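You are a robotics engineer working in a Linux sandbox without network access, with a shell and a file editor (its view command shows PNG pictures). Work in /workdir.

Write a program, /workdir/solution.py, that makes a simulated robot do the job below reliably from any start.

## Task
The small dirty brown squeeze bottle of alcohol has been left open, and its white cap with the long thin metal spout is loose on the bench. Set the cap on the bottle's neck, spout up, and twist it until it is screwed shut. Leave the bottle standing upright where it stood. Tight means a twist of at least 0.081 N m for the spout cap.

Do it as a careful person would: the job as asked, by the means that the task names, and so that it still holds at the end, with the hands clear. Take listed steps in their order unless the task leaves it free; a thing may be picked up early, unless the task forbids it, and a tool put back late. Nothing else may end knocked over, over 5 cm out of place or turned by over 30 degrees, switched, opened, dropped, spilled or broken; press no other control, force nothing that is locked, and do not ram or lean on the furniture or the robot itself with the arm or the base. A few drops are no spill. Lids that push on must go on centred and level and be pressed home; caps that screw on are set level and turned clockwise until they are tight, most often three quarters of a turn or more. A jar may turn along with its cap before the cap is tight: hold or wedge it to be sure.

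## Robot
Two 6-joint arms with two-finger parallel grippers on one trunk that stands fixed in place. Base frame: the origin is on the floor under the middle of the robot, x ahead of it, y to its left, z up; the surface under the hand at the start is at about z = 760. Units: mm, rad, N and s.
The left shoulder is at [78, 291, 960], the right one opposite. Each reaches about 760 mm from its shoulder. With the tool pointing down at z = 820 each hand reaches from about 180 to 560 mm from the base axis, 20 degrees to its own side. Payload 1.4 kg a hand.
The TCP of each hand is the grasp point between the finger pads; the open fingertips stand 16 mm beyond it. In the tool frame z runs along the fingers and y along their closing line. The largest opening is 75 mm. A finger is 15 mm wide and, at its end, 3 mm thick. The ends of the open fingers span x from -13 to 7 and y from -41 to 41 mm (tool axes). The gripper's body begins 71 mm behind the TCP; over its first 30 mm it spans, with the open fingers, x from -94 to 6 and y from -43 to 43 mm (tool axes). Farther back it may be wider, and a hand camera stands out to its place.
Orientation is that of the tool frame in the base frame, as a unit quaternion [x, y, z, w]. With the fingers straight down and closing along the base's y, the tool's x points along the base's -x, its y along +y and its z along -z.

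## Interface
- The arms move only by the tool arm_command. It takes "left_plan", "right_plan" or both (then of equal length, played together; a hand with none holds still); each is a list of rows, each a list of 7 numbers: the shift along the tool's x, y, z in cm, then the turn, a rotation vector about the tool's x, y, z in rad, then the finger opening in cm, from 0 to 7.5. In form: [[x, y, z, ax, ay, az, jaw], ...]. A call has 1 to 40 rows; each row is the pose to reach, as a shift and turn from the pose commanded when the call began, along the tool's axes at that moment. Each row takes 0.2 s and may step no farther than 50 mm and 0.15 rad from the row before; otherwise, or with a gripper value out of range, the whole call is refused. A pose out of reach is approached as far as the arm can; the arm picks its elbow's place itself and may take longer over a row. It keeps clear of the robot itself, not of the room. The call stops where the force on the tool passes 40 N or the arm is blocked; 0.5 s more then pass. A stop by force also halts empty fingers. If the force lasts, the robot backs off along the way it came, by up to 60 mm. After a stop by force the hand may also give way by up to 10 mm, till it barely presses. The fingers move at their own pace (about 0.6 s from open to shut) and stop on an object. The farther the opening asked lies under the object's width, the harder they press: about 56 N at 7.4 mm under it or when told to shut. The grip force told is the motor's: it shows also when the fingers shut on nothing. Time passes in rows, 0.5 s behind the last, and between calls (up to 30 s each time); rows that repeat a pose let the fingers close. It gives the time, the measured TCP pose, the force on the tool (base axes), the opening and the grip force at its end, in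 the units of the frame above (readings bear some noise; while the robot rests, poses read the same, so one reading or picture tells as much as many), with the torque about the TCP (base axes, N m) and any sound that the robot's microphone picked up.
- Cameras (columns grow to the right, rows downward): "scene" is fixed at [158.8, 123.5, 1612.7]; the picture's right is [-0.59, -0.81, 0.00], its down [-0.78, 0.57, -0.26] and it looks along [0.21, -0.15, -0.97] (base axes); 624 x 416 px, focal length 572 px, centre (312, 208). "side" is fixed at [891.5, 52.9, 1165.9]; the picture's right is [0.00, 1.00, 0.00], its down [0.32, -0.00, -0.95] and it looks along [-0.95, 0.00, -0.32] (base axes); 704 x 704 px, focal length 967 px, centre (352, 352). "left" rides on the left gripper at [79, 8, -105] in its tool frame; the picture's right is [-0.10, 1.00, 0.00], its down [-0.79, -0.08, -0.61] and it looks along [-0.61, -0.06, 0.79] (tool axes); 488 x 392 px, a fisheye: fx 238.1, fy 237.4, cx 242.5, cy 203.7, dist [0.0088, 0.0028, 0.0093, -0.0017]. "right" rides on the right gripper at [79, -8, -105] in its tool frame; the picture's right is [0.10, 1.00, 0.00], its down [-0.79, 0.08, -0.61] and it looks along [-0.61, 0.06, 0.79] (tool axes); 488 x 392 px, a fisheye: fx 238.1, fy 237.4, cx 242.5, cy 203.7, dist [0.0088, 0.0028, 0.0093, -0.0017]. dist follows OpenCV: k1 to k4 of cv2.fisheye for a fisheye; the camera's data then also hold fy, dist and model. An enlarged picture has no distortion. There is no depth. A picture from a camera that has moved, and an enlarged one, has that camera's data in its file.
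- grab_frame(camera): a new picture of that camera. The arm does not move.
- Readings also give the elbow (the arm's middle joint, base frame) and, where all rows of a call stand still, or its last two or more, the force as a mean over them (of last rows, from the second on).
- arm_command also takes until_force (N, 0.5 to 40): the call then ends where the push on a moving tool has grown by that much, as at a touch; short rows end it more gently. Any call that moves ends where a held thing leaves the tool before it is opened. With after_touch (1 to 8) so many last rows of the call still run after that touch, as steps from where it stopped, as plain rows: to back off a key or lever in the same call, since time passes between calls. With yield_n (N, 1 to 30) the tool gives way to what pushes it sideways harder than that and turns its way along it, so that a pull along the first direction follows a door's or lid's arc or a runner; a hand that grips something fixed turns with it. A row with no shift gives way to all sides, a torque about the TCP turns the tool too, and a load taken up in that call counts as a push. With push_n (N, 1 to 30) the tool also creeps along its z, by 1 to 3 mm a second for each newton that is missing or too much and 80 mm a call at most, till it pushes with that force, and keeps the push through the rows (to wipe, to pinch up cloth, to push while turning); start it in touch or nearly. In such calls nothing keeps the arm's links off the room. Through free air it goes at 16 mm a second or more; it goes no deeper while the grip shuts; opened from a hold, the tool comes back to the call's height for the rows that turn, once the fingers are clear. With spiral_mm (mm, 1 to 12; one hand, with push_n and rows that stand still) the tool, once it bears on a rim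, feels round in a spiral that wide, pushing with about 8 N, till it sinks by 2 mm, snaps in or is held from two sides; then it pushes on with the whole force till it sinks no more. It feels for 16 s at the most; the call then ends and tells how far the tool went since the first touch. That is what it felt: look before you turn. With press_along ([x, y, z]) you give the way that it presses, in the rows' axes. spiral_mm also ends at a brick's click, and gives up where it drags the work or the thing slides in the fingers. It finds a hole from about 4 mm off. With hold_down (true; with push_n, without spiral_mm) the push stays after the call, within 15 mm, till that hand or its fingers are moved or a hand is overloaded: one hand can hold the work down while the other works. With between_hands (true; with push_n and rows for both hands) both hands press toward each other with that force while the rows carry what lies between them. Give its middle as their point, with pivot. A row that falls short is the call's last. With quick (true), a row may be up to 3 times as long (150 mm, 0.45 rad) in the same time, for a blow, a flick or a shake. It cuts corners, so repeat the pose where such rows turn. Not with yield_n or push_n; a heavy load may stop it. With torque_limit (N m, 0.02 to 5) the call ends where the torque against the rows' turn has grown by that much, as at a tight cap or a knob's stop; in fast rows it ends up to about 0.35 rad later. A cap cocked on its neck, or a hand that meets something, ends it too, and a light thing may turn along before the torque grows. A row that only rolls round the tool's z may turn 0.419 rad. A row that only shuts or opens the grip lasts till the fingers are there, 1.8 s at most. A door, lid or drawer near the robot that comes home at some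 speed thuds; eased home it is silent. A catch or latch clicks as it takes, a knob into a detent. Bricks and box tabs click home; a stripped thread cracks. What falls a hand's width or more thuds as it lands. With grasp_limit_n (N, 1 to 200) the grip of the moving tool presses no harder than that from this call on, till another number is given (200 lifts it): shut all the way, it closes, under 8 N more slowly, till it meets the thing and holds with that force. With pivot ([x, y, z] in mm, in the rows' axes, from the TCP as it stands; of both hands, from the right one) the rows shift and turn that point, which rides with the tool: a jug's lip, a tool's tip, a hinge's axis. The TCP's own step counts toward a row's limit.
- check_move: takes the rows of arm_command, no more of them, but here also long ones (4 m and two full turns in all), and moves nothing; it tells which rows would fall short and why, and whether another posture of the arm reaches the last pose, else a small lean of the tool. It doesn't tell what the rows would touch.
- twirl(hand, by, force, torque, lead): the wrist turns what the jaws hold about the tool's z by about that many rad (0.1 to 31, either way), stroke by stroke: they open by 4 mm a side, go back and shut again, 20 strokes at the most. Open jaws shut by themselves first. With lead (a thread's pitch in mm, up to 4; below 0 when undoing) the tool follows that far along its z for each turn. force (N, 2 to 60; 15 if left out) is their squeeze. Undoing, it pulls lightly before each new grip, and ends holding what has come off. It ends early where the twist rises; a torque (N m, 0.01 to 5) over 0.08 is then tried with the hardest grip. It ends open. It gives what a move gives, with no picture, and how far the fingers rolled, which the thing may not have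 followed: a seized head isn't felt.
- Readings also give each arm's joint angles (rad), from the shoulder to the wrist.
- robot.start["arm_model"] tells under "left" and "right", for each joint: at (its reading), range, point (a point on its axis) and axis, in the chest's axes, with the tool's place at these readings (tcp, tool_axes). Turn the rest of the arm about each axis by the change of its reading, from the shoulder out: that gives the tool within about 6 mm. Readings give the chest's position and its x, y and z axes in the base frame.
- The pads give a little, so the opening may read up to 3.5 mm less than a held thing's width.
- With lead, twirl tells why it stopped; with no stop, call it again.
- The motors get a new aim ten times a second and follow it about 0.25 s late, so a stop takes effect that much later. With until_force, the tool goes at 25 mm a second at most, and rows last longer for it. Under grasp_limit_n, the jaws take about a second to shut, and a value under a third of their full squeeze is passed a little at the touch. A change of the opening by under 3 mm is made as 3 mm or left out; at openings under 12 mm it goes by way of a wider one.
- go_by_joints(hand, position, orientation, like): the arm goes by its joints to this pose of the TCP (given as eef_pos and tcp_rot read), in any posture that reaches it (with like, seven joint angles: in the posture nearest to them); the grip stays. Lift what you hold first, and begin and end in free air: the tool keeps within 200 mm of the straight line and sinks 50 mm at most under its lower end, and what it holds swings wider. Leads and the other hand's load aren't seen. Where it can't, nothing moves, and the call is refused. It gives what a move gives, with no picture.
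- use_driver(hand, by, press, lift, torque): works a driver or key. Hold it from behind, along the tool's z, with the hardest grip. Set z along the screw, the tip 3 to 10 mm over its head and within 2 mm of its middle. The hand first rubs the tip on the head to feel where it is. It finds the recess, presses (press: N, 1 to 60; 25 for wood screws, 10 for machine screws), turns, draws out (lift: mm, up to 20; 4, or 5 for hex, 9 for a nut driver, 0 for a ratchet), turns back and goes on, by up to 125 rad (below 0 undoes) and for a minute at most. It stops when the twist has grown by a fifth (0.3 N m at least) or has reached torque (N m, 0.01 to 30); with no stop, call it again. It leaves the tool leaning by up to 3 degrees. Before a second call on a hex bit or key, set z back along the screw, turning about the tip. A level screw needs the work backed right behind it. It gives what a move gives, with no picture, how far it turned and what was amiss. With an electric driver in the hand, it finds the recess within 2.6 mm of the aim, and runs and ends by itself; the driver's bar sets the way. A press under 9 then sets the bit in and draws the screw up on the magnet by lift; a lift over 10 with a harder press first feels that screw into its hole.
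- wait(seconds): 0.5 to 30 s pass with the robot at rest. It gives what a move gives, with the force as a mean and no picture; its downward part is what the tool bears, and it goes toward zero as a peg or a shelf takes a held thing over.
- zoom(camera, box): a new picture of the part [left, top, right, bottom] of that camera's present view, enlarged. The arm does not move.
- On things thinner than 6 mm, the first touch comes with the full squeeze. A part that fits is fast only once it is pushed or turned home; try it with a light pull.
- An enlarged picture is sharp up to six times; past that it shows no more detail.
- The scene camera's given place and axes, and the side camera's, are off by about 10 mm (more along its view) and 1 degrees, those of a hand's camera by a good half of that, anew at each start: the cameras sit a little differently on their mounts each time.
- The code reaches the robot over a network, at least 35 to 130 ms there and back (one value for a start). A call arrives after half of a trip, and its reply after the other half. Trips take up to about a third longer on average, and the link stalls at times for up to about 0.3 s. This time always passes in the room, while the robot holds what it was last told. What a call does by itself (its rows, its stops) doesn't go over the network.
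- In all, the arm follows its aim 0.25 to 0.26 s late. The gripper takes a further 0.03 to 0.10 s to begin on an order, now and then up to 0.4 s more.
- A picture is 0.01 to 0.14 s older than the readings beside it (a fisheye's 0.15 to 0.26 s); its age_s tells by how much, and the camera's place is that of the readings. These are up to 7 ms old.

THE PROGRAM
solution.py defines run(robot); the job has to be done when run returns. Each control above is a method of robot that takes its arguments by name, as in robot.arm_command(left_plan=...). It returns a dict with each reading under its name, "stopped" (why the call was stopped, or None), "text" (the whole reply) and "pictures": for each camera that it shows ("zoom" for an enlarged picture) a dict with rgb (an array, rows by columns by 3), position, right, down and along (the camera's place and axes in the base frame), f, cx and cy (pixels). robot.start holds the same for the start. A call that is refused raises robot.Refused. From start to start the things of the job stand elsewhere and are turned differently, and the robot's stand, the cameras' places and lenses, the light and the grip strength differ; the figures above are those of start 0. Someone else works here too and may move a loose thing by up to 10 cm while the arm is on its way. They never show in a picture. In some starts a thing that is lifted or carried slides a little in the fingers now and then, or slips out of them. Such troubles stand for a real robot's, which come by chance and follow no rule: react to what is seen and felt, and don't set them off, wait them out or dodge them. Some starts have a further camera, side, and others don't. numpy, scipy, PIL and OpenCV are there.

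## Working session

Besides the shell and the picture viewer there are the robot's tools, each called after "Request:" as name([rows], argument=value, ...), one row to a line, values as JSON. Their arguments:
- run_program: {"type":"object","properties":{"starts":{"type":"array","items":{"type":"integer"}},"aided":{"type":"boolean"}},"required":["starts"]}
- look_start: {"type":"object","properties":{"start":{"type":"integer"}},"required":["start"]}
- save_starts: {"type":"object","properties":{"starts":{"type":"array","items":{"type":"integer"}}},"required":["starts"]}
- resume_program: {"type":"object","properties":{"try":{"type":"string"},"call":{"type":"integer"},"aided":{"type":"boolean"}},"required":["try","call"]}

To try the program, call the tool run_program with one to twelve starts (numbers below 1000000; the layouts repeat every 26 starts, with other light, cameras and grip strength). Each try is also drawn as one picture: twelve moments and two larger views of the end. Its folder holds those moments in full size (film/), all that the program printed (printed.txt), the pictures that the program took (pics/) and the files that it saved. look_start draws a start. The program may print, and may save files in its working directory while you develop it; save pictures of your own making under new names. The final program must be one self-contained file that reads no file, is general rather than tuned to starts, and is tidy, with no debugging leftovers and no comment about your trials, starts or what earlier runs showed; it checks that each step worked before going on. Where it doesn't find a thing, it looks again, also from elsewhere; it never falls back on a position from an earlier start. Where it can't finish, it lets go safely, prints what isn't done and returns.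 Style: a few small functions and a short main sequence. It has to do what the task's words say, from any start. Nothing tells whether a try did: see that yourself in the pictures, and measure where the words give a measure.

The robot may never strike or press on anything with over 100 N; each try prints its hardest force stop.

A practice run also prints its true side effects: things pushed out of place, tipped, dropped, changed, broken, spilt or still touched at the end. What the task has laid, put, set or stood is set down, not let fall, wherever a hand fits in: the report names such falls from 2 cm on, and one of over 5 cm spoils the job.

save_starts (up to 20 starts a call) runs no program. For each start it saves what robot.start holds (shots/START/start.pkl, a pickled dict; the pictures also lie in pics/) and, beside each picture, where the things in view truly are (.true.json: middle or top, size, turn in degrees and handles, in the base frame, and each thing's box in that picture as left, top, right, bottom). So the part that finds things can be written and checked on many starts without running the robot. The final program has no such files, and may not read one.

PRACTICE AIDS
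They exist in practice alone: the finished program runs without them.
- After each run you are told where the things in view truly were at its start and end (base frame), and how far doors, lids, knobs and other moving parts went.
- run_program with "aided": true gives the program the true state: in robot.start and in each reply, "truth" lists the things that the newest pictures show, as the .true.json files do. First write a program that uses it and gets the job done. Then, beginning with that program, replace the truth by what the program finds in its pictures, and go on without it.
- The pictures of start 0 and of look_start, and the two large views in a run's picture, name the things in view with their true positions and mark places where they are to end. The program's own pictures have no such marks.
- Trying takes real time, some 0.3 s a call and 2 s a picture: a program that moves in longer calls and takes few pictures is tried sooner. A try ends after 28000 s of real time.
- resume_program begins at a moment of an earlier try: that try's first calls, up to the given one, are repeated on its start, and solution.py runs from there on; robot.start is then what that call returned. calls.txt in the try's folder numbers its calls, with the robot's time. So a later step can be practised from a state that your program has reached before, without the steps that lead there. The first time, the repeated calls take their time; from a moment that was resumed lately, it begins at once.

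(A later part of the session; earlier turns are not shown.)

Request:
run_program(starts=[2104,2105,2106,2107,2108,2109,2110,2111,2112,2113,2114,2115])

```text
start 2104: the program ran to its end; ended at 337 s after 251 calls; force stops 0; side effects: none; picture: runs/067_start2104/film.png
truly, at the start (base frame, mm): alcohol squeeze bottle middle [404.0, -156.0, 802.0], turned 98.0 degrees; bottle side middle [402.0, -142.0, 797.0], slid to -0.0 (shut 0.0, open 5.0); spout cap middle [360.0, -40.0, 782.0], turned 90.0 degrees; star screwdriver middle [547.0, 24.0, 822.0], turned 90.0 degrees; flat screwdriver middle [547.0, 48.0, 822.0], turned 90.0 degrees; three-wing screwdriver middle [547.0, 72.0, 822.0], turned 90.0 degrees; screwdriver rack middle [545.0, 35.0, 794.0], turned 90.0 degrees; customer phone middle [585.0, -245.0, 764.0], turned 92.0 degrees; bit case lid middle [582.0, -365.0, 780.0], turned to -0.0 degrees (shut 0.0, open 110.0); customer phone middle [582.0, -158.0, 764.0], turned 88.0 degrees; bit case middle [580.0, -365.0, 769.0], turned 90.0 degrees; bottle cap middle [610.0, 165.0, 872.0], turned 30.0 degrees; replacement battery middle [585.0, -70.0, 762.0], turned 93.0 degrees; solder reel middle [560.0, -470.0, 774.0], turned 110.0 degrees; alcohol refill bottle middle [610.0, 165.0, 817.0], turned 30.0 degrees; jar lid middle [675.0, -340.0, 832.0], turned 100.0 degrees
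truly, at the end (base frame, mm): alcohol squeeze bottle middle [406.0, -154.0, 802.0], turned 102.0 degrees; spout cap middle [406.0, -154.0, 867.0], turned 174.0 degrees; bottle side middle [403.0, -140.0, 797.0], slid to -0.0 (shut 0.0, open 5.0); soldering iron middle [555.0, 333.0, 798.0], turned 90.0 degrees; iron rest middle [555.0, 360.0, 781.0], turned 90.0 degrees; bit case lid middle [582.0, -365.0, 780.0], turned to -0.0 degrees (shut 0.0, open 110.0); solder reel middle [560.0, -470.0, 774.0], turned 110.0 degrees; bit case middle [580.0, -365.0, 769.0], turned 90.0 degrees; bottle cap middle [640.0, 245.0, 892.0], turned 30.0 degrees; bottle cap middle [610.0, 165.0, 872.0], turned 30.0 degrees; customer phone middle [585.0, -245.0, 764.0], turned 92.0 degrees; soldering iron cord middle [554.0, 542.0, 764.0]; three-wing screwdriver middle [547.0, 72.0, 822.0], turned 90.0 degrees; distilled water bottle middle [640.0, 245.0, 827.0], turned 30.0 degrees; alcohol refill bottle middle [610.0, 165.0, 817.0], turned 30.0 degrees; soldering dial middle [647.0, 451.0, 844.0], turned to 0.0 degrees (shut 0.0, open 180.0)
truly, parts that move: bottle side slides from 0 (shut) to 5 (open) mm: -0 at the start, -0 to -0 on the way, -0 at the end; bit case lid turns from 0 (shut) to 110 (open) degrees: -0 at the start, -0 to -0 on the way, -0 at the end; soldering dial turns from 0 (shut) to 180 (open) degrees: 0 at the start, 0 to 0 on the way, 0 at the end
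Done: the cap is screwed tight and the bottle stands where it stood.

start 2105: the program ran to its end; ended at 342 s after 256 calls; force stops 0; side effects: none; picture: runs/067_start2105/film.png
truly, at the start (base frame, mm): alcohol squeeze bottle middle [389.0, -109.0, 802.0], turned 168.0 degrees; spout cap middle [360.0, -40.0, 782.0], turned 90.0 degrees; bottle side middle [375.0, -106.0, 797.0], slid to -0.0 (shut 0.0, open 5.0); flat screwdriver middle [547.0, 48.0, 822.0], turned 90.0 degrees; star screwdriver middle [547.0, 24.0, 822.0], turned 90.0 degrees; three-wing screwdriver middle [547.0, 72.0, 822.0], turned 90.0 degrees; screwdriver rack middle [545.0, 35.0, 794.0], turned 90.0 degrees; customer phone middle [585.0, -245.0, 764.0], turned 92.0 degrees; bit case lid middle [581.0, -365.0, 780.0], turned to -0.0 degrees (shut 0.0, open 110.0); bottle cap middle [610.0, 165.0, 872.0], turned 30.0 degrees; bit case middle [580.0, -365.0, 769.0], turned 90.0 degrees; customer phone middle [582.0, -158.0, 764.0], turned 88.0 degrees; solder reel middle [560.0, -470.0, 774.0], turned 110.0 degrees; replacement battery middle [585.0, -70.0, 762.0], turned 93.0 degrees; alcohol refill bottle middle [610.0, 165.0, 817.0], turned 30.0 degrees; jar lid middle [675.0, -340.0, 832.0], turned 100.0 degrees
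truly, at the end (base frame, mm): alcohol squeeze bottle middle [390.0, -111.0, 802.0], turned 163.0 degrees; spout cap middle [390.0, -111.0, 867.0], turned 175.0 degrees; bottle side middle [376.0, -107.0, 797.0], slid to -0.0 (shut 0.0, open 5.0); soldering iron middle [555.0, 333.0, 798.0], turned 90.0 degrees; iron rest middle [555.0, 360.0, 781.0], turned 90.0 degrees; bit case lid middle [581.0, -365.0, 780.0], turned to -0.0 degrees (shut 0.0, open 110.0); solder reel middle [560.0, -470.0, 774.0], turned 110.0 degrees; bit case middle [580.0, -365.0, 769.0], turned 90.0 degrees; customer phone middle [585.0, -245.0, 764.0], turned 92.0 degrees; bottle cap middle [610.0, 165.0, 872.0], turned 30.0 degrees; three-wing screwdriver middle [547.0, 72.0, 822.0], turned 90.0 degrees; bottle cap middle [640.0, 245.0, 892.0], turned 30.0 degrees; alcohol refill bottle middle [610.0, 165.0, 817.0], turned 30.0 degrees; flat screwdriver middle [547.0, 48.0, 822.0], turned 90.0 degrees; distilled water bottle middle [640.0, 245.0, 827.0], turned 30.0 degrees; customer phone middle [582.0, -158.0, 764.0], turned 88.0 degrees
truly, parts that move: bottle side slides from 0 (shut) to 5 (open) mm: -0 at the start, -0 to 2.6 on the way, -0 at the end; bit case lid turns from 0 (shut) to 110 (open) degrees: -0 at the start, -0 to -0 on the way, -0 at the end
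Done: the cap is screwed tight and the bottle stands where it stood.

start 2106: the program ran to its end; ended at 369 s after 281 calls; force stops 0; side effects: none; picture: runs/067_start2106/film.png
truly, at the start (base frame, mm): alcohol squeeze bottle middle [403.0, 17.0, 802.0], turned 84.0 degrees; bottle side middle [405.0, 31.0, 797.0], slid to -0.0 (shut 0.0, open 5.0); spout cap middle [360.0, 60.0, 782.0], turned 90.0 degrees; star screwdriver middle [547.0, 124.0, 822.0], turned 90.0 degrees; flat screwdriver middle [547.0, 148.0, 822.0], turned 90.0 degrees; three-wing screwdriver middle [547.0, 172.0, 822.0], turned 90.0 degrees; screwdriver rack middle [545.0, 135.0, 794.0], turned 90.0 degrees; customer phone middle [582.0, -58.0, 764.0], turned 88.0 degrees; replacement battery middle [585.0, 30.0, 762.0], turned 93.0 degrees; customer phone middle [585.0, -145.0, 764.0], turned 92.0 degrees; bottle cap middle [610.0, 265.0, 872.0], turned 30.0 degrees; alcohol refill bottle middle [610.0, 265.0, 817.0], turned 30.0 degrees; bit case lid middle [582.0, -265.0, 780.0], turned to -0.0 degrees (shut 0.0, open 110.0)
truly, at the end (base frame, mm): alcohol squeeze bottle middle [403.0, 13.0, 802.0], turned 37.0 degrees; solder reel middle [560.0, -370.0, 774.0], turned 110.0 degrees; three-wing screwdriver middle [547.0, 172.0, 822.0], turned 90.0 degrees; spout cap middle [403.0, 13.0, 867.0], turned 130.0 degrees; flat screwdriver middle [547.0, 148.0, 822.0], turned 90.0 degrees; soldering iron middle [555.0, 433.0, 798.0], turned 90.0 degrees; bottle side middle [414.0, 21.0, 797.0], slid to -0.0 (shut 0.0, open 5.0); star screwdriver middle [547.0, 124.0, 822.0], turned 90.0 degrees; bottle cap middle [610.0, 265.0, 872.0], turned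 30.0 degrees; bit case lid middle [582.0, -265.0, 780.0], turned to -0.0 degrees (shut 0.0, open 110.0); iron rest middle [555.0, 460.0, 781.0], turned 90.0 degrees; screwdriver rack middle [545.0, 135.0, 794.0], turned 90.0 degrees; bit case middle [580.0, -265.0, 769.0], turned 90.0 degrees; alcohol refill bottle middle [610.0, 265.0, 817.0], turned 30.0 degrees; bottle cap middle [640.0, 345.0, 892.0], turned 30.0 degrees; distilled water bottle middle [640.0, 345.0, 827.0], turned 30.0 degrees
truly, parts that move: bottle side slides from 0 (shut) to 5 (open) mm: -0 at the start, -0 to 2.5 on the way, -0 at the end; bit case lid turns from 0 (shut) to 110 (open) degrees: -0 at the start, -0 to -0 on the way, -0 at the end
Done: the cap is screwed tight and the bottle stands where it stood.

start 2107: the program ran to its end; ended at 437 s after 324 calls; force stops 0; side effects: none; picture: runs/067_start2107/film.png
truly, at the start (base frame, mm): alcohol squeeze bottle middle [415.0, -72.0, 802.0], turned 49.0 degrees; bottle side middle [425.0, -61.0, 797.0], slid to -0.0 (shut 0.0, open 5.0); spout cap middle [360.0, -40.0, 782.0], turned 90.0 degrees; three-wing screwdriver middle [547.0, 72.0, 822.0], turned 90.0 degrees; flat screwdriver middle [547.0, 48.0, 822.0], turned 90.0 degrees; star screwdriver middle [547.0, 24.0, 822.0], turned 90.0 degrees; screwdriver rack middle [545.0, 35.0, 794.0], turned 90.0 degrees; customer phone middle [582.0, -158.0, 764.0], turned 88.0 degrees; bottle cap middle [610.0, 165.0, 872.0], turned 30.0 degrees; customer phone middle [585.0, -245.0, 764.0], turned 92.0 degrees; replacement battery middle [585.0, -70.0, 762.0], turned 93.0 degrees; alcohol refill bottle middle [610.0, 165.0, 817.0], turned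 30.0 degrees; bit case lid middle [582.0, -365.0, 780.0], turned to -0.0 degrees (shut 0.0, open 110.0); bottle cap middle [640.0, 245.0, 892.0], turned 30.0 degrees; bit case middle [580.0, -365.0, 769.0], turned 90.0 degrees; parts tray middle [640.0, 55.0, 767.0], turned 90.0 degrees
truly, at the end (base frame, mm): alcohol squeeze bottle middle [411.0, -69.0, 802.0], turned -2.0 degrees; soldering iron middle [555.0, 333.0, 798.0], turned 90.0 degrees; iron rest middle [555.0, 360.0, 781.0], turned 90.0 degrees; spout cap middle [411.0, -69.0, 867.0], turned 131.0 degrees; bottle side middle [426.0, -70.0, 797.0], slid to -0.0 (shut 0.0, open 5.0); bottle cap middle [640.0, 245.0, 892.0], turned 30.0 degrees; bit case lid middle [582.0, -365.0, 780.0], turned to -0.0 degrees (shut 0.0, open 110.0); bottle cap middle [610.0, 165.0, 872.0], turned 30.0 degrees; bit case middle [580.0, -365.0, 769.0], turned 90.0 degrees; solder reel middle [560.0, -470.0, 774.0], turned 110.0 degrees; soldering iron cord middle [554.0, 542.0, 764.0]; distilled water bottle middle [640.0, 245.0, 827.0], turned 30.0 degrees; three-wing screwdriver middle [547.0, 72.0, 822.0], turned 90.0 degrees; soldering dial middle [647.0, 451.0, 844.0], turned to 0.0 degrees (shut 0.0, open 180.0); alcohol refill bottle middle [610.0, 165.0, 817.0], turned 30.0 degrees; customer phone middle [585.0, -245.0, 764.0], turned 92.0 degrees
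truly, parts that move: bottle side slides from 0 (shut) to 5 (open) mm: -0 at the start, -0 to 2.7 on the way, -0 at the end; bit case lid turns from 0 (shut) to 110 (open) degrees: -0 at the start, -0 to -0 on the way, -0 at the end; soldering dial turns from 0 (shut) to 180 (open) degrees: 0 at the start, 0 to 0 on the way, 0 at the end
Done: the cap is screwed tight and the bottle stands where it stood.

start 2108: the program ran to its end; ended at 326 s after 236 calls; force stops 0; side effects: none; picture: runs/067_start2108/film.png
truly, at the start (base frame, mm): alcohol squeeze bottle middle [451.0, -61.0, 802.0], turned 147.0 degrees; spout cap middle [360.0, -40.0, 782.0], turned 90.0 degrees; bottle side middle [439.0, -53.0, 797.0], slid to -0.0 (shut 0.0, open 5.0); three-wing screwdriver middle [547.0, 72.0, 822.0], turned 90.0 degrees; flat screwdriver middle [547.0, 48.0, 822.0], turned 90.0 degrees; star screwdriver middle [547.0, 24.0, 822.0], turned 90.0 degrees; screwdriver rack middle [545.0, 35.0, 794.0], turned 90.0 degrees; customer phone middle [582.0, -158.0, 764.0], turned 88.0 degrees; bottle cap middle [610.0, 165.0, 872.0], turned 30.0 degrees; replacement battery middle [585.0, -70.0, 762.0], turned 93.0 degrees; customer phone middle [585.0, -245.0, 764.0], turned 92.0 degrees; alcohol refill bottle middle [610.0, 165.0, 817.0], turned 30.0 degrees; bit case lid middle [582.0, -365.0, 780.0], turned to -0.0 degrees (shut 0.0, open 110.0); bottle cap middle [640.0, 245.0, 892.0], turned 30.0 degrees; bit case middle [580.0, -365.0, 769.0], turned 90.0 degrees; soldering iron middle [555.0, 333.0, 798.0], turned 90.0 degrees
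truly, at the end (base frame, mm): alcohol squeeze bottle middle [453.0, -62.0, 802.0], turned 163.0 degrees; spout cap middle [453.0, -62.0, 867.0], turned -171.0 degrees; soldering iron middle [555.0, 333.0, 798.0], turned 90.0 degrees; bottle side middle [439.0, -58.0, 797.0], slid to -0.0 (shut 0.0, open 5.0); iron rest middle [555.0, 360.0, 781.0], turned 90.0 degrees; bit case lid middle [582.0, -365.0, 780.0], turned to -0.0 degrees (shut 0.0, open 110.0); bit case middle [580.0, -365.0, 769.0], turned 90.0 degrees; solder reel middle [560.0, -470.0, 774.0], turned 110.0 degrees; customer phone middle [585.0, -245.0, 764.0], turned 92.0 degrees; customer phone middle [582.0, -158.0, 764.0], turned 88.0 degrees; bottle cap middle [640.0, 245.0, 892.0], turned 30.0 degrees; bottle cap middle [610.0, 165.0, 872.0], turned 30.0 degrees; three-wing screwdriver middle [547.0, 72.0, 822.0], turned 90.0 degrees; distilled water bottle middle [640.0, 245.0, 827.0], turned 30.0 degrees; alcohol refill bottle middle [610.0, 165.0, 817.0], turned 30.0 degrees; flat screwdriver middle [547.0, 48.0, 822.0], turned 90.0 degrees
truly, parts that move: bottle side slides from 0 (shut) to 5 (open) mm: -0 at the start, -0 to 1.3 on the way, -0 at the end; bit case lid turns from 0 (shut) to 110 (open) degrees: -0 at the start, -0 to -0 on the way, -0 at the end; soldering dial turns from 0 (shut) to 180 (open) degrees: 0 at the start, 0 to 0 on the way, 0 at the end
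Done: the cap is screwed tight and the bottle stands where it stood.

start 2109: the program ran to its end; ended at 433 s after 304 calls; force stops 0; side effects: none; picture: runs/067_start2109/film.png
truly, at the start (base frame, mm): alcohol squeeze bottle middle [464.0, -64.0, 802.0], turned -161.0 degrees; spout cap middle [410.0, -40.0, 782.0], turned 90.0 degrees; bottle side middle [450.0, -69.0, 797.0], slid to -0.0 (shut 0.0, open 5.0); three-wing screwdriver middle [597.0, 72.0, 822.0], turned 90.0 degrees; flat screwdriver middle [597.0, 48.0, 822.0], turned 90.0 degrees; star screwdriver middle [597.0, 24.0, 822.0], turned 90.0 degrees; screwdriver rack middle [595.0, 35.0, 794.0], turned 90.0 degrees; customer phone middle [635.0, -245.0, 764.0], turned 92.0 degrees; customer phone middle [632.0, -158.0, 764.0], turned 88.0 degrees; bit case lid middle [631.0, -365.0, 780.0], turned to -0.0 degrees (shut 0.0, open 110.0); bit case middle [630.0, -365.0, 769.0], turned 90.0 degrees; bottle cap middle [660.0, 165.0, 872.0], turned 30.0 degrees; replacement battery middle [635.0, -70.0, 762.0], turned 93.0 degrees; solder reel middle [610.0, -470.0, 774.0], turned 110.0 degrees; alcohol refill bottle middle [660.0, 165.0, 817.0], turned 30.0 degrees
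truly, at the end (base frame, mm): alcohol squeeze bottle middle [465.0, -66.0, 802.0], turned 151.0 degrees; spout cap middle [465.0, -66.0, 867.0], turned 128.0 degrees; soldering iron middle [605.0, 333.0, 798.0], turned 90.0 degrees; bottle side middle [453.0, -59.0, 797.0], slid to -0.0 (shut 0.0, open 5.0); iron rest middle [605.0, 360.0, 781.0], turned 90.0 degrees; bit case lid middle [631.0, -365.0, 780.0], turned to -0.0 degrees (shut 0.0, open 110.0); solder reel middle [610.0, -470.0, 774.0], turned 110.0 degrees; bit case middle [630.0, -365.0, 769.0], turned 90.0 degrees; customer phone middle [635.0, -245.0, 764.0], turned 92.0 degrees; bottle cap middle [660.0, 165.0, 872.0], turned 30.0 degrees; bottle cap middle [690.0, 245.0, 892.0], turned 30.0 degrees; soldering iron cord middle [604.0, 542.0, 764.0]; three-wing screwdriver middle [597.0, 72.0, 822.0], turned 90.0 degrees; alcohol refill bottle middle [660.0, 165.0, 817.0], turned 30.0 degrees; distilled water bottle middle [690.0, 245.0, 827.0], turned 30.0 degrees; flat screwdriver middle [597.0, 48.0, 822.0], turned 90.0 degrees
truly, parts that move: bottle side slides from 0 (shut) to 5 (open) mm: -0 at the start, -0 to 2.3 on the way, -0 at the end; bit case lid turns from 0 (shut) to 110 (open) degrees: -0 at the start, -0 to -0 on the way, -0 at the end
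Done: the cap is screwed tight and the bottle stands where it stood.

start 2110: the program ran to its end; ended at 351 s after 253 calls; force stops 0; side effects: none; picture: runs/067_start2110/film.png
truly, at the start (base frame, mm): alcohol squeeze bottle middle [519.0, -34.0, 802.0], turned 1.0 degrees; spout cap middle [410.0, 10.0, 782.0], turned 90.0 degrees; bottle side middle [533.0, -34.0, 797.0], slid to -0.0 (shut 0.0, open 5.0); three-wing screwdriver middle [597.0, 122.0, 822.0], turned 90.0 degrees; flat screwdriver middle [597.0, 98.0, 822.0], turned 90.0 degrees; star screwdriver middle [597.0, 74.0, 822.0], turned 90.0 degrees; screwdriver rack middle [595.0, 85.0, 794.0], turned 90.0 degrees; bottle cap middle [660.0, 215.0, 872.0], turned 30.0 degrees; customer phone middle [632.0, -108.0, 764.0], turned 88.0 degrees; alcohol refill bottle middle [660.0, 215.0, 817.0], turned 30.0 degrees; customer phone middle [635.0, -195.0, 764.0], turned 92.0 degrees; replacement battery middle [635.0, -20.0, 762.0], turned 93.0 degrees; bottle cap middle [690.0, 295.0, 892.0], turned 30.0 degrees; bit case lid middle [631.0, -315.0, 780.0], turned to -0.0 degrees (shut 0.0, open 110.0); bit case middle [630.0, -315.0, 769.0], turned 90.0 degrees; parts tray middle [690.0, 105.0, 767.0], turned 90.0 degrees
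truly, at the end (base frame, mm): alcohol squeeze bottle middle [519.0, -33.0, 802.0], turned -18.0 degrees; solder reel middle [610.0, -420.0, 774.0], turned 110.0 degrees; soldering iron middle [605.0, 383.0, 798.0], turned 90.0 degrees; bit case lid middle [631.0, -315.0, 780.0], turned to -0.0 degrees (shut 0.0, open 110.0); bit case middle [630.0, -315.0, 769.0], turned 90.0 degrees; iron rest middle [605.0, 410.0, 781.0], turned 90.0 degrees; spout cap middle [519.0, -33.0, 867.0], turned 145.0 degrees; three-wing screwdriver middle [597.0, 122.0, 822.0], turned 90.0 degrees; bottle cap middle [660.0, 215.0, 872.0], turned 30.0 degrees; flat screwdriver middle [597.0, 98.0, 822.0], turned 90.0 degrees; customer phone middle [635.0, -195.0, 764.0], turned 92.0 degrees; bottle side middle [533.0, -38.0, 797.0], slid to -0.0 (shut 0.0, open 5.0); bottle cap middle [690.0, 295.0, 892.0], turned 30.0 degrees; star screwdriver middle [597.0, 74.0, 822.0], turned 90.0 degrees; alcohol refill bottle middle [660.0, 215.0, 817.0], turned 30.0 degrees
truly, parts that move: bottle side slides from 0 (shut) to 5 (open) mm: -0 at the start, -0 to 2.4 on the way, -0 at the end; bit case lid turns from 0 (shut) to 110 (open) degrees: -0 at the start, -0 to -0 on the way, -0 at the end
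Done: the cap is screwed tight and the bottle stands where it stood.

start 2111: the program ran to its end; ended at 330 s after 255 calls; force stops 0; side effects: none; picture: runs/067_start2111/film.png
truly, at the start (base frame, mm): alcohol squeeze bottle middle [399.0, -44.0, 802.0], turned -83.0 degrees; spout cap middle [360.0, 60.0, 782.0], turned 90.0 degrees; bottle side middle [401.0, -58.0, 797.0], slid to -0.0 (shut 0.0, open 5.0); flat screwdriver middle [547.0, 148.0, 822.0], turned 90.0 degrees; three-wing screwdriver middle [547.0, 172.0, 822.0], turned 90.0 degrees; star screwdriver middle [547.0, 124.0, 822.0], turned 90.0 degrees; screwdriver rack middle [545.0, 135.0, 794.0], turned 90.0 degrees; bottle cap middle [610.0, 265.0, 872.0], turned 30.0 degrees; alcohol refill bottle middle [610.0, 265.0, 817.0], turned 30.0 degrees; replacement battery middle [585.0, 30.0, 762.0], turned 93.0 degrees; bottle cap middle [640.0, 345.0, 892.0], turned 30.0 degrees; customer phone middle [582.0, -58.0, 764.0], turned 88.0 degrees; customer phone middle [585.0, -145.0, 764.0], turned 92.0 degrees; parts tray middle [640.0, 155.0, 767.0], turned 90.0 degrees; bit case lid middle [581.0, -265.0, 780.0], turned to -0.0 degrees (shut 0.0, open 110.0); bit case middle [580.0, -265.0, 769.0], turned 90.0 degrees
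truly, at the end (base frame, mm): alcohol squeeze bottle middle [397.0, -42.0, 802.0], turned -83.0 degrees; spout cap middle [397.0, -42.0, 867.0], turned 175.0 degrees; solder reel middle [560.0, -370.0, 774.0], turned 110.0 degrees; bottle side middle [399.0, -56.0, 797.0], slid to -0.0 (shut 0.0, open 5.0); three-wing screwdriver middle [547.0, 172.0, 822.0], turned 90.0 degrees; soldering iron middle [555.0, 433.0, 798.0], turned 90.0 degrees; flat screwdriver middle [547.0, 148.0, 822.0], turned 90.0 degrees; bottle cap middle [610.0, 265.0, 872.0], turned 30.0 degrees; bit case lid middle [581.0, -265.0, 780.0], turned to -0.0 degrees (shut 0.0, open 110.0); bit case middle [580.0, -265.0, 769.0], turned 90.0 degrees; star screwdriver middle [547.0, 124.0, 822.0], turned 90.0 degrees; bottle cap middle [640.0, 345.0, 892.0], turned 30.0 degrees; screwdriver rack middle [545.0, 135.0, 794.0], turned 90.0 degrees; alcohol refill bottle middle [610.0, 265.0, 817.0], turned 30.0 degrees; distilled water bottle middle [640.0, 345.0, 827.0], turned 30.0 degrees; customer phone middle [585.0, -145.0, 764.0], turned 92.0 degrees
truly, parts that move: bottle side slides from 0 (shut) to 5 (open) mm: -0 at the start, -0 to -0 on the way, -0 at the end; bit case lid turns from 0 (shut) to 110 (open) degrees: -0 at the start, -0 to -0 on the way, -0 at the end
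Done: the cap is screwed tight and the bottle stands where it stood.

start 2112: the program ran to its end; ended at 315 s after 241 calls; force stops 0; side effects: none; picture: runs/067_start2112/film.png
truly, at the start (base frame, mm): alcohol squeeze bottle middle [405.0, -62.0, 802.0], turned 150.0 degrees; bottle side middle [393.0, -55.0, 797.0], slid to -0.0 (shut 0.0, open 5.0); spout cap middle [360.0, 60.0, 782.0], turned 90.0 degrees; star screwdriver middle [547.0, 124.0, 822.0], turned 90.0 degrees; flat screwdriver middle [547.0, 148.0, 822.0], turned 90.0 degrees; three-wing screwdriver middle [547.0, 172.0, 822.0], turned 90.0 degrees; customer phone middle [585.0, -145.0, 764.0], turned 92.0 degrees; customer phone middle [582.0, -58.0, 764.0], turned 88.0 degrees; screwdriver rack middle [545.0, 135.0, 794.0], turned 90.0 degrees; bit case lid middle [581.0, -265.0, 780.0], turned to -0.0 degrees (shut 0.0, open 110.0); bit case middle [580.0, -265.0, 769.0], turned 90.0 degrees; replacement battery middle [585.0, 30.0, 762.0], turned 93.0 degrees; bottle cap middle [610.0, 265.0, 872.0], turned 30.0 degrees; jar lid middle [675.0, -240.0, 832.0], turned 100.0 degrees; solder reel middle [560.0, -370.0, 774.0], turned 110.0 degrees; waste solvent jar middle [675.0, -240.0, 797.0], turned 100.0 degrees
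truly, at the end (base frame, mm): alcohol squeeze bottle middle [404.0, -62.0, 802.0], turned 143.0 degrees; three-wing screwdriver middle [547.0, 172.0, 822.0], turned 90.0 degrees; spout cap middle [404.0, -62.0, 867.0], turned 174.0 degrees; soldering iron middle [555.0, 433.0, 798.0], turned 90.0 degrees; flat screwdriver middle [547.0, 148.0, 822.0], turned 90.0 degrees; solder reel middle [560.0, -370.0, 774.0], turned 110.0 degrees; bottle cap middle [610.0, 265.0, 872.0], turned 30.0 degrees; star screwdriver middle [547.0, 124.0, 822.0], turned 90.0 degrees; bottle side middle [392.0, -54.0, 797.0], slid to -0.0 (shut 0.0, open 5.0); screwdriver rack middle [545.0, 135.0, 794.0], turned 90.0 degrees; alcohol refill bottle middle [610.0, 265.0, 817.0], turned 30.0 degrees; bit case lid middle [581.0, -265.0, 780.0], turned to -0.0 degrees (shut 0.0, open 110.0); bottle cap middle [640.0, 345.0, 892.0], turned 30.0 degrees; bit case middle [580.0, -265.0, 769.0], turned 90.0 degrees; distilled water bottle middle [640.0, 345.0, 827.0], turned 30.0 degrees; customer phone middle [585.0, -145.0, 764.0], turned 92.0 degrees
truly, parts that move: bottle side slides from 0 (shut) to 5 (open) mm: -0 at the start, -0 to 0.6 on the way, -0 at the end; bit case lid turns from 0 (shut) to 110 (open) degrees: -0 at the start, -0 to -0 on the way, -0 at the end
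Done: the cap is screwed tight and the bottle stands where it stood.

start 2113: the program ran to its end; ended at 341 s after 254 calls; force stops 0; side effects: none; picture: runs/067_start2113/film.png
truly, at the start (base frame, mm): alcohol squeeze bottle middle [510.0, -193.0, 802.0], turned 71.0 degrees; spout cap middle [410.0, -40.0, 782.0], turned 90.0 degrees; bottle side middle [515.0, -179.0, 797.0], slid to -0.0 (shut 0.0, open 5.0); star screwdriver middle [597.0, 24.0, 822.0], turned 90.0 degrees; flat screwdriver middle [597.0, 48.0, 822.0], turned 90.0 degrees; three-wing screwdriver middle [597.0, 72.0, 822.0], turned 90.0 degrees; screwdriver rack middle [595.0, 35.0, 794.0], turned 90.0 degrees; customer phone middle [635.0, -245.0, 764.0], turned 92.0 degrees; customer phone middle [632.0, -158.0, 764.0], turned 88.0 degrees; bit case lid middle [631.0, -365.0, 780.0], turned to -0.0 degrees (shut 0.0, open 110.0); bit case middle [630.0, -365.0, 769.0], turned 90.0 degrees; bottle cap middle [660.0, 165.0, 872.0], turned 30.0 degrees; replacement battery middle [635.0, -70.0, 762.0], turned 93.0 degrees; solder reel middle [610.0, -470.0, 774.0], turned 110.0 degrees
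truly, at the end (base frame, mm): alcohol squeeze bottle middle [511.0, -193.0, 802.0], turned 70.0 degrees; spout cap middle [511.0, -193.0, 867.0], turned 160.0 degrees; bottle side middle [516.0, -180.0, 797.0], slid to -0.0 (shut 0.0, open 5.0); soldering iron middle [605.0, 333.0, 798.0], turned 90.0 degrees; iron rest middle [605.0, 360.0, 781.0], turned 90.0 degrees; bit case lid middle [631.0, -365.0, 780.0], turned to -0.0 degrees (shut 0.0, open 110.0); bit case middle [630.0, -365.0, 769.0], turned 90.0 degrees; solder reel middle [610.0, -470.0, 774.0], turned 110.0 degrees; customer phone middle [635.0, -245.0, 764.0], turned 92.0 degrees; customer phone middle [632.0, -158.0, 764.0], turned 88.0 degrees; three-wing screwdriver middle [597.0, 72.0, 822.0], turned 90.0 degrees; bottle cap middle [660.0, 165.0, 872.0], turned 30.0 degrees; soldering iron cord middle [604.0, 542.0, 764.0]
truly, parts that move: bottle side slides from 0 (shut) to 5 (open) mm: -0 at the start, -0 to -0 on the way, -0 at the end; bit case lid turns from 0 (shut) to 110 (open) degrees: -0 at the start, -0 to -0 on the way, -0 at the end
Done: the cap is screwed tight and the bottle stands where it stood.

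start 2114: the program ran to its end; ended at 327 s after 247 calls; force stops 0; side effects: none; picture: runs/067_start2114/film.png
truly, at the start (base frame, mm): alcohol squeeze bottle middle [413.0, -67.0, 802.0], turned -50.0 degrees; spout cap middle [360.0, -40.0, 782.0], turned 90.0 degrees; bottle side middle [422.0, -78.0, 797.0], slid to -0.0 (shut 0.0, open 5.0); three-wing screwdriver middle [547.0, 72.0, 822.0], turned 90.0 degrees; flat screwdriver middle [547.0, 48.0, 822.0], turned 90.0 degrees; star screwdriver middle [547.0, 24.0, 822.0], turned 90.0 degrees; screwdriver rack middle [545.0, 35.0, 794.0], turned 90.0 degrees; bottle cap middle [610.0, 165.0, 872.0], turned 30.0 degrees; customer phone middle [582.0, -158.0, 764.0], turned 88.0 degrees; alcohol refill bottle middle [610.0, 165.0, 817.0], turned 30.0 degrees; customer phone middle [585.0, -245.0, 764.0], turned 92.0 degrees; replacement battery middle [585.0, -70.0, 762.0], turned 93.0 degrees; bit case lid middle [581.0, -365.0, 780.0], turned to -0.0 degrees (shut 0.0, open 110.0); bit case middle [580.0, -365.0, 769.0], turned 90.0 degrees
truly, at the end (base frame, mm): alcohol squeeze bottle middle [411.0, -69.0, 802.0], turned -44.0 degrees; spout cap middle [411.0, -69.0, 867.0], turned -174.0 degrees; bottle side middle [421.0, -79.0, 797.0], slid to -0.0 (shut 0.0, open 5.0); soldering iron middle [555.0, 333.0, 798.0], turned 90.0 degrees; iron rest middle [555.0, 360.0, 781.0], turned 90.0 degrees; bit case lid middle [581.0, -365.0, 780.0], turned to -0.0 degrees (shut 0.0, open 110.0); bit case middle [580.0, -365.0, 769.0], turned 90.0 degrees; solder reel middle [560.0, -470.0, 774.0], turned 110.0 degrees; customer phone middle [585.0, -245.0, 764.0],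 turned 92.0 degrees; bottle cap middle [610.0, 165.0, 872.0], turned 30.0 degrees; bottle cap middle [640.0, 245.0, 892.0], turned 30.0 degrees; three-wing screwdriver middle [547.0, 72.0, 822.0], turned 90.0 degrees; soldering iron cord middle [554.0, 542.0, 764.0]; customer phone middle [582.0, -158.0, 764.0], turned 88.0 degrees; alcohol refill bottle middle [610.0, 165.0, 817.0], turned 30.0 degrees; distilled water bottle middle [640.0, 245.0, 827.0], turned 30.0 degrees
truly, parts that move: bottle side slides from 0 (shut) to 5 (open) mm: -0 at the start, -0 to -0 on the way, -0 at the end; bit case lid turns from 0 (shut) to 110 (open) degrees: -0 at the start, -0 to -0 on the way, -0 at the end; soldering dial turns from 0 (shut) to 180 (open) degrees: 0 at the start, 0 to 0 on the way, 0 at the end
Done: the cap is screwed tight and the bottle stands where it stood.

start 2115: the program ran to its end; ended at 399 s after 294 calls; force stops 0; side effects: none; picture: runs/067_start2115/film.png
truly, at the start (base frame, mm): alcohol squeeze bottle middle [445.0, -101.0, 802.0], turned 179.0 degrees; bottle side middle [431.0, -101.0, 797.0], slid to -0.0 (shut 0.0, open 5.0); spout cap middle [360.0, -40.0, 782.0], turned 90.0 degrees; three-wing screwdriver middle [547.0, 72.0, 822.0], turned 90.0 degrees; flat screwdriver middle [547.0, 48.0, 822.0], turned 90.0 degrees; star screwdriver middle [547.0, 24.0, 822.0], turned 90.0 degrees; screwdriver rack middle [545.0, 35.0, 794.0], turned 90.0 degrees; customer phone middle [582.0, -158.0, 764.0], turned 88.0 degrees; customer phone middle [585.0, -245.0, 764.0], turned 92.0 degrees; replacement battery middle [585.0, -70.0, 762.0], turned 93.0 degrees; alcohol refill bottle middle [610.0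, 165.0, 817.0], turned 30.0 degrees; bit case lid middle [582.0, -365.0, 780.0], turned to -0.0 degrees (shut 0.0, open 110.0); bottle cap middle [640.0, 245.0, 892.0], turned 30.0 degrees; bit case middle [580.0, -365.0, 769.0], turned 90.0 degrees; parts tray middle [640.0, 55.0, 767.0], turned 90.0 degrees; soldering iron middle [555.0, 333.0, 798.0], turned 90.0 degrees
truly, at the end (base frame, mm): alcohol squeeze bottle middle [448.0, -102.0, 802.0], turned 166.0 degrees; spout cap middle [448.0, -102.0, 867.0], turned 165.0 degrees; soldering iron middle [555.0, 333.0, 798.0], turned 90.0 degrees; bottle side middle [434.0, -99.0, 797.0], slid to -0.0 (shut 0.0, open 5.0); iron rest middle [555.0, 360.0, 781.0], turned 90.0 degrees; bit case lid middle [582.0, -365.0, 780.0], turned to -0.0 degrees (shut 0.0, open 110.0); solder reel middle [560.0, -470.0, 774.0], turned 110.0 degrees; bit case middle [580.0, -365.0, 769.0], turned 90.0 degrees; customer phone middle [585.0, -245.0, 764.0], turned 92.0 degrees; three-wing screwdriver middle [547.0, 72.0, 822.0], turned 90.0 degrees; bottle cap middle [610.0, 165.0, 872.0], turned 30.0 degrees; bottle cap middle [640.0, 245.0, 892.0], turned 30.0 degrees; flat screwdriver middle [547.0, 48.0, 822.0], turned 90.0 degrees; alcohol refill bottle middle [610.0, 165.0, 817.0], turned 30.0 degrees; distilled water bottle middle [640.0, 245.0, 827.0], turned 30.0 degrees; customer phone middle [582.0, -158.0, 764.0], turned 88.0 degrees
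truly, parts that move: bottle side slides from 0 (shut) to 5 (open) mm: -0 at the start, -0 to 2.2 on the way, -0 at the end; bit case lid turns from 0 (shut) to 110 (open) degrees: -0 at the start, -0 to -0 on the way, -0 at the end; soldering dial turns from 0 (shut) to 180 (open) degrees: 0 at the start, 0 to 0 on the way, 0 at the end
Done: the cap is screwed tight and the bottle stands where it stood.
```

View /workdir/runs/067_start2107/film.png

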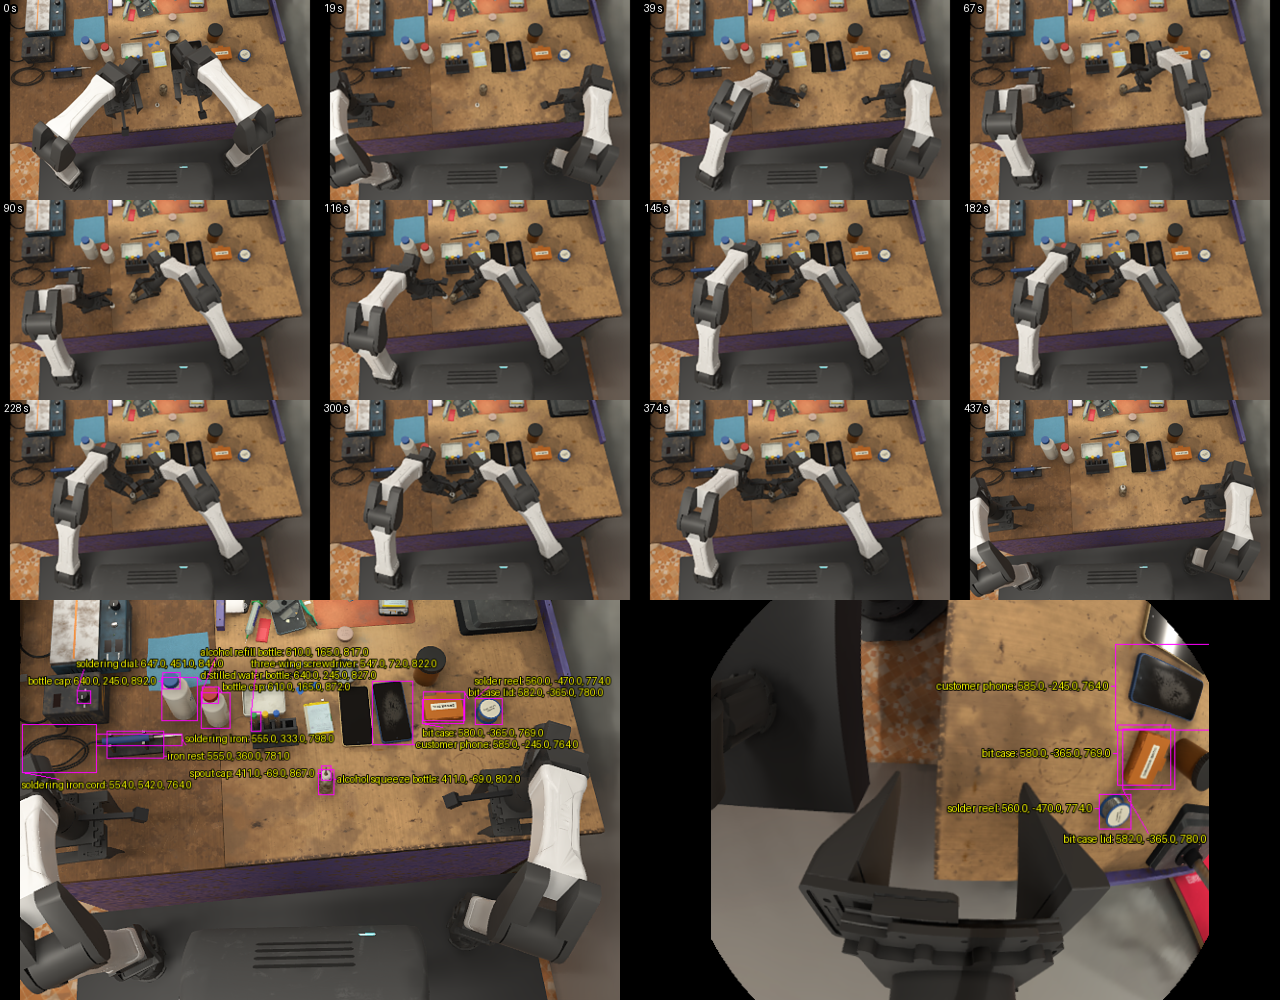

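```bash
cd /workdir && for d in runs/067_*; do echo $d $(cat $d/printed.txt | tr '\n' ' ') "| left-the-tool:" $(grep -c "held thing" $d/calls.txt); done; head -20 runs/067_start2107/calls.txt
```

```text
runs/067_start2104 Done: the cap is screwed tight and the bottle stands where it stood. | left-the-tool: 0
runs/067_start2105 Done: the cap is screwed tight and the bottle stands where it stood. | left-the-tool: 0
runs/067_start2106 Done: the cap is screwed tight and the bottle stands where it stood. | left-the-tool: 0
runs/067_start2107 Done: the cap is screwed tight and the bottle stands where it stood. | left-the-tool: 0
runs/067_start2108 Done: the cap is screwed tight and the bottle stands where it stood. | left-the-tool: 0
runs/067_start2109 Done: the cap is screwed tight and the bottle stands where it stood. | left-the-tool: 0
runs/067_start2110 Done: the cap is screwed tight and the bottle stands where it stood. | left-the-tool: 0
runs/067_start2111 Done: the cap is screwed tight and the bottle stands where it stood. | left-the-tool: 0
runs/067_start2112 Done: the cap is screwed tight and the bottle stands where it stood. | left-the-tool: 0
runs/067_start2113 Done: the cap is screwed tight and the bottle stands where it stood. | left-the-tool: 0
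runs/067_start2114 Done: the cap is screwed tight and the bottle stands where it stood. | left-the-tool: 0
runs/067_start2115 Done: the cap is screwed tight and the bottle stands where it stood. | left-the-tool: 0
1 3.5 s arm_command
2 6.9 s arm_command
3 7.0 s grab_frame
4 10.6 s arm_command
5 10.7 s zoom
6 12.5 s arm_command
7 12.6 s zoom
8 13.9 s arm_command
9 14.0 s zoom
10 14.2 s grab_frame
11 18.6 s arm_command
12 21.8 s arm_command
13 21.9 s zoom
14 22.1 s grab_frame
15 26.7 s arm_command
16 26.8 s grab_frame
17 30.3 s arm_command
18 30.4 s grab_frame
19 31.8 s zoom
20 33.1 s arm_command
```

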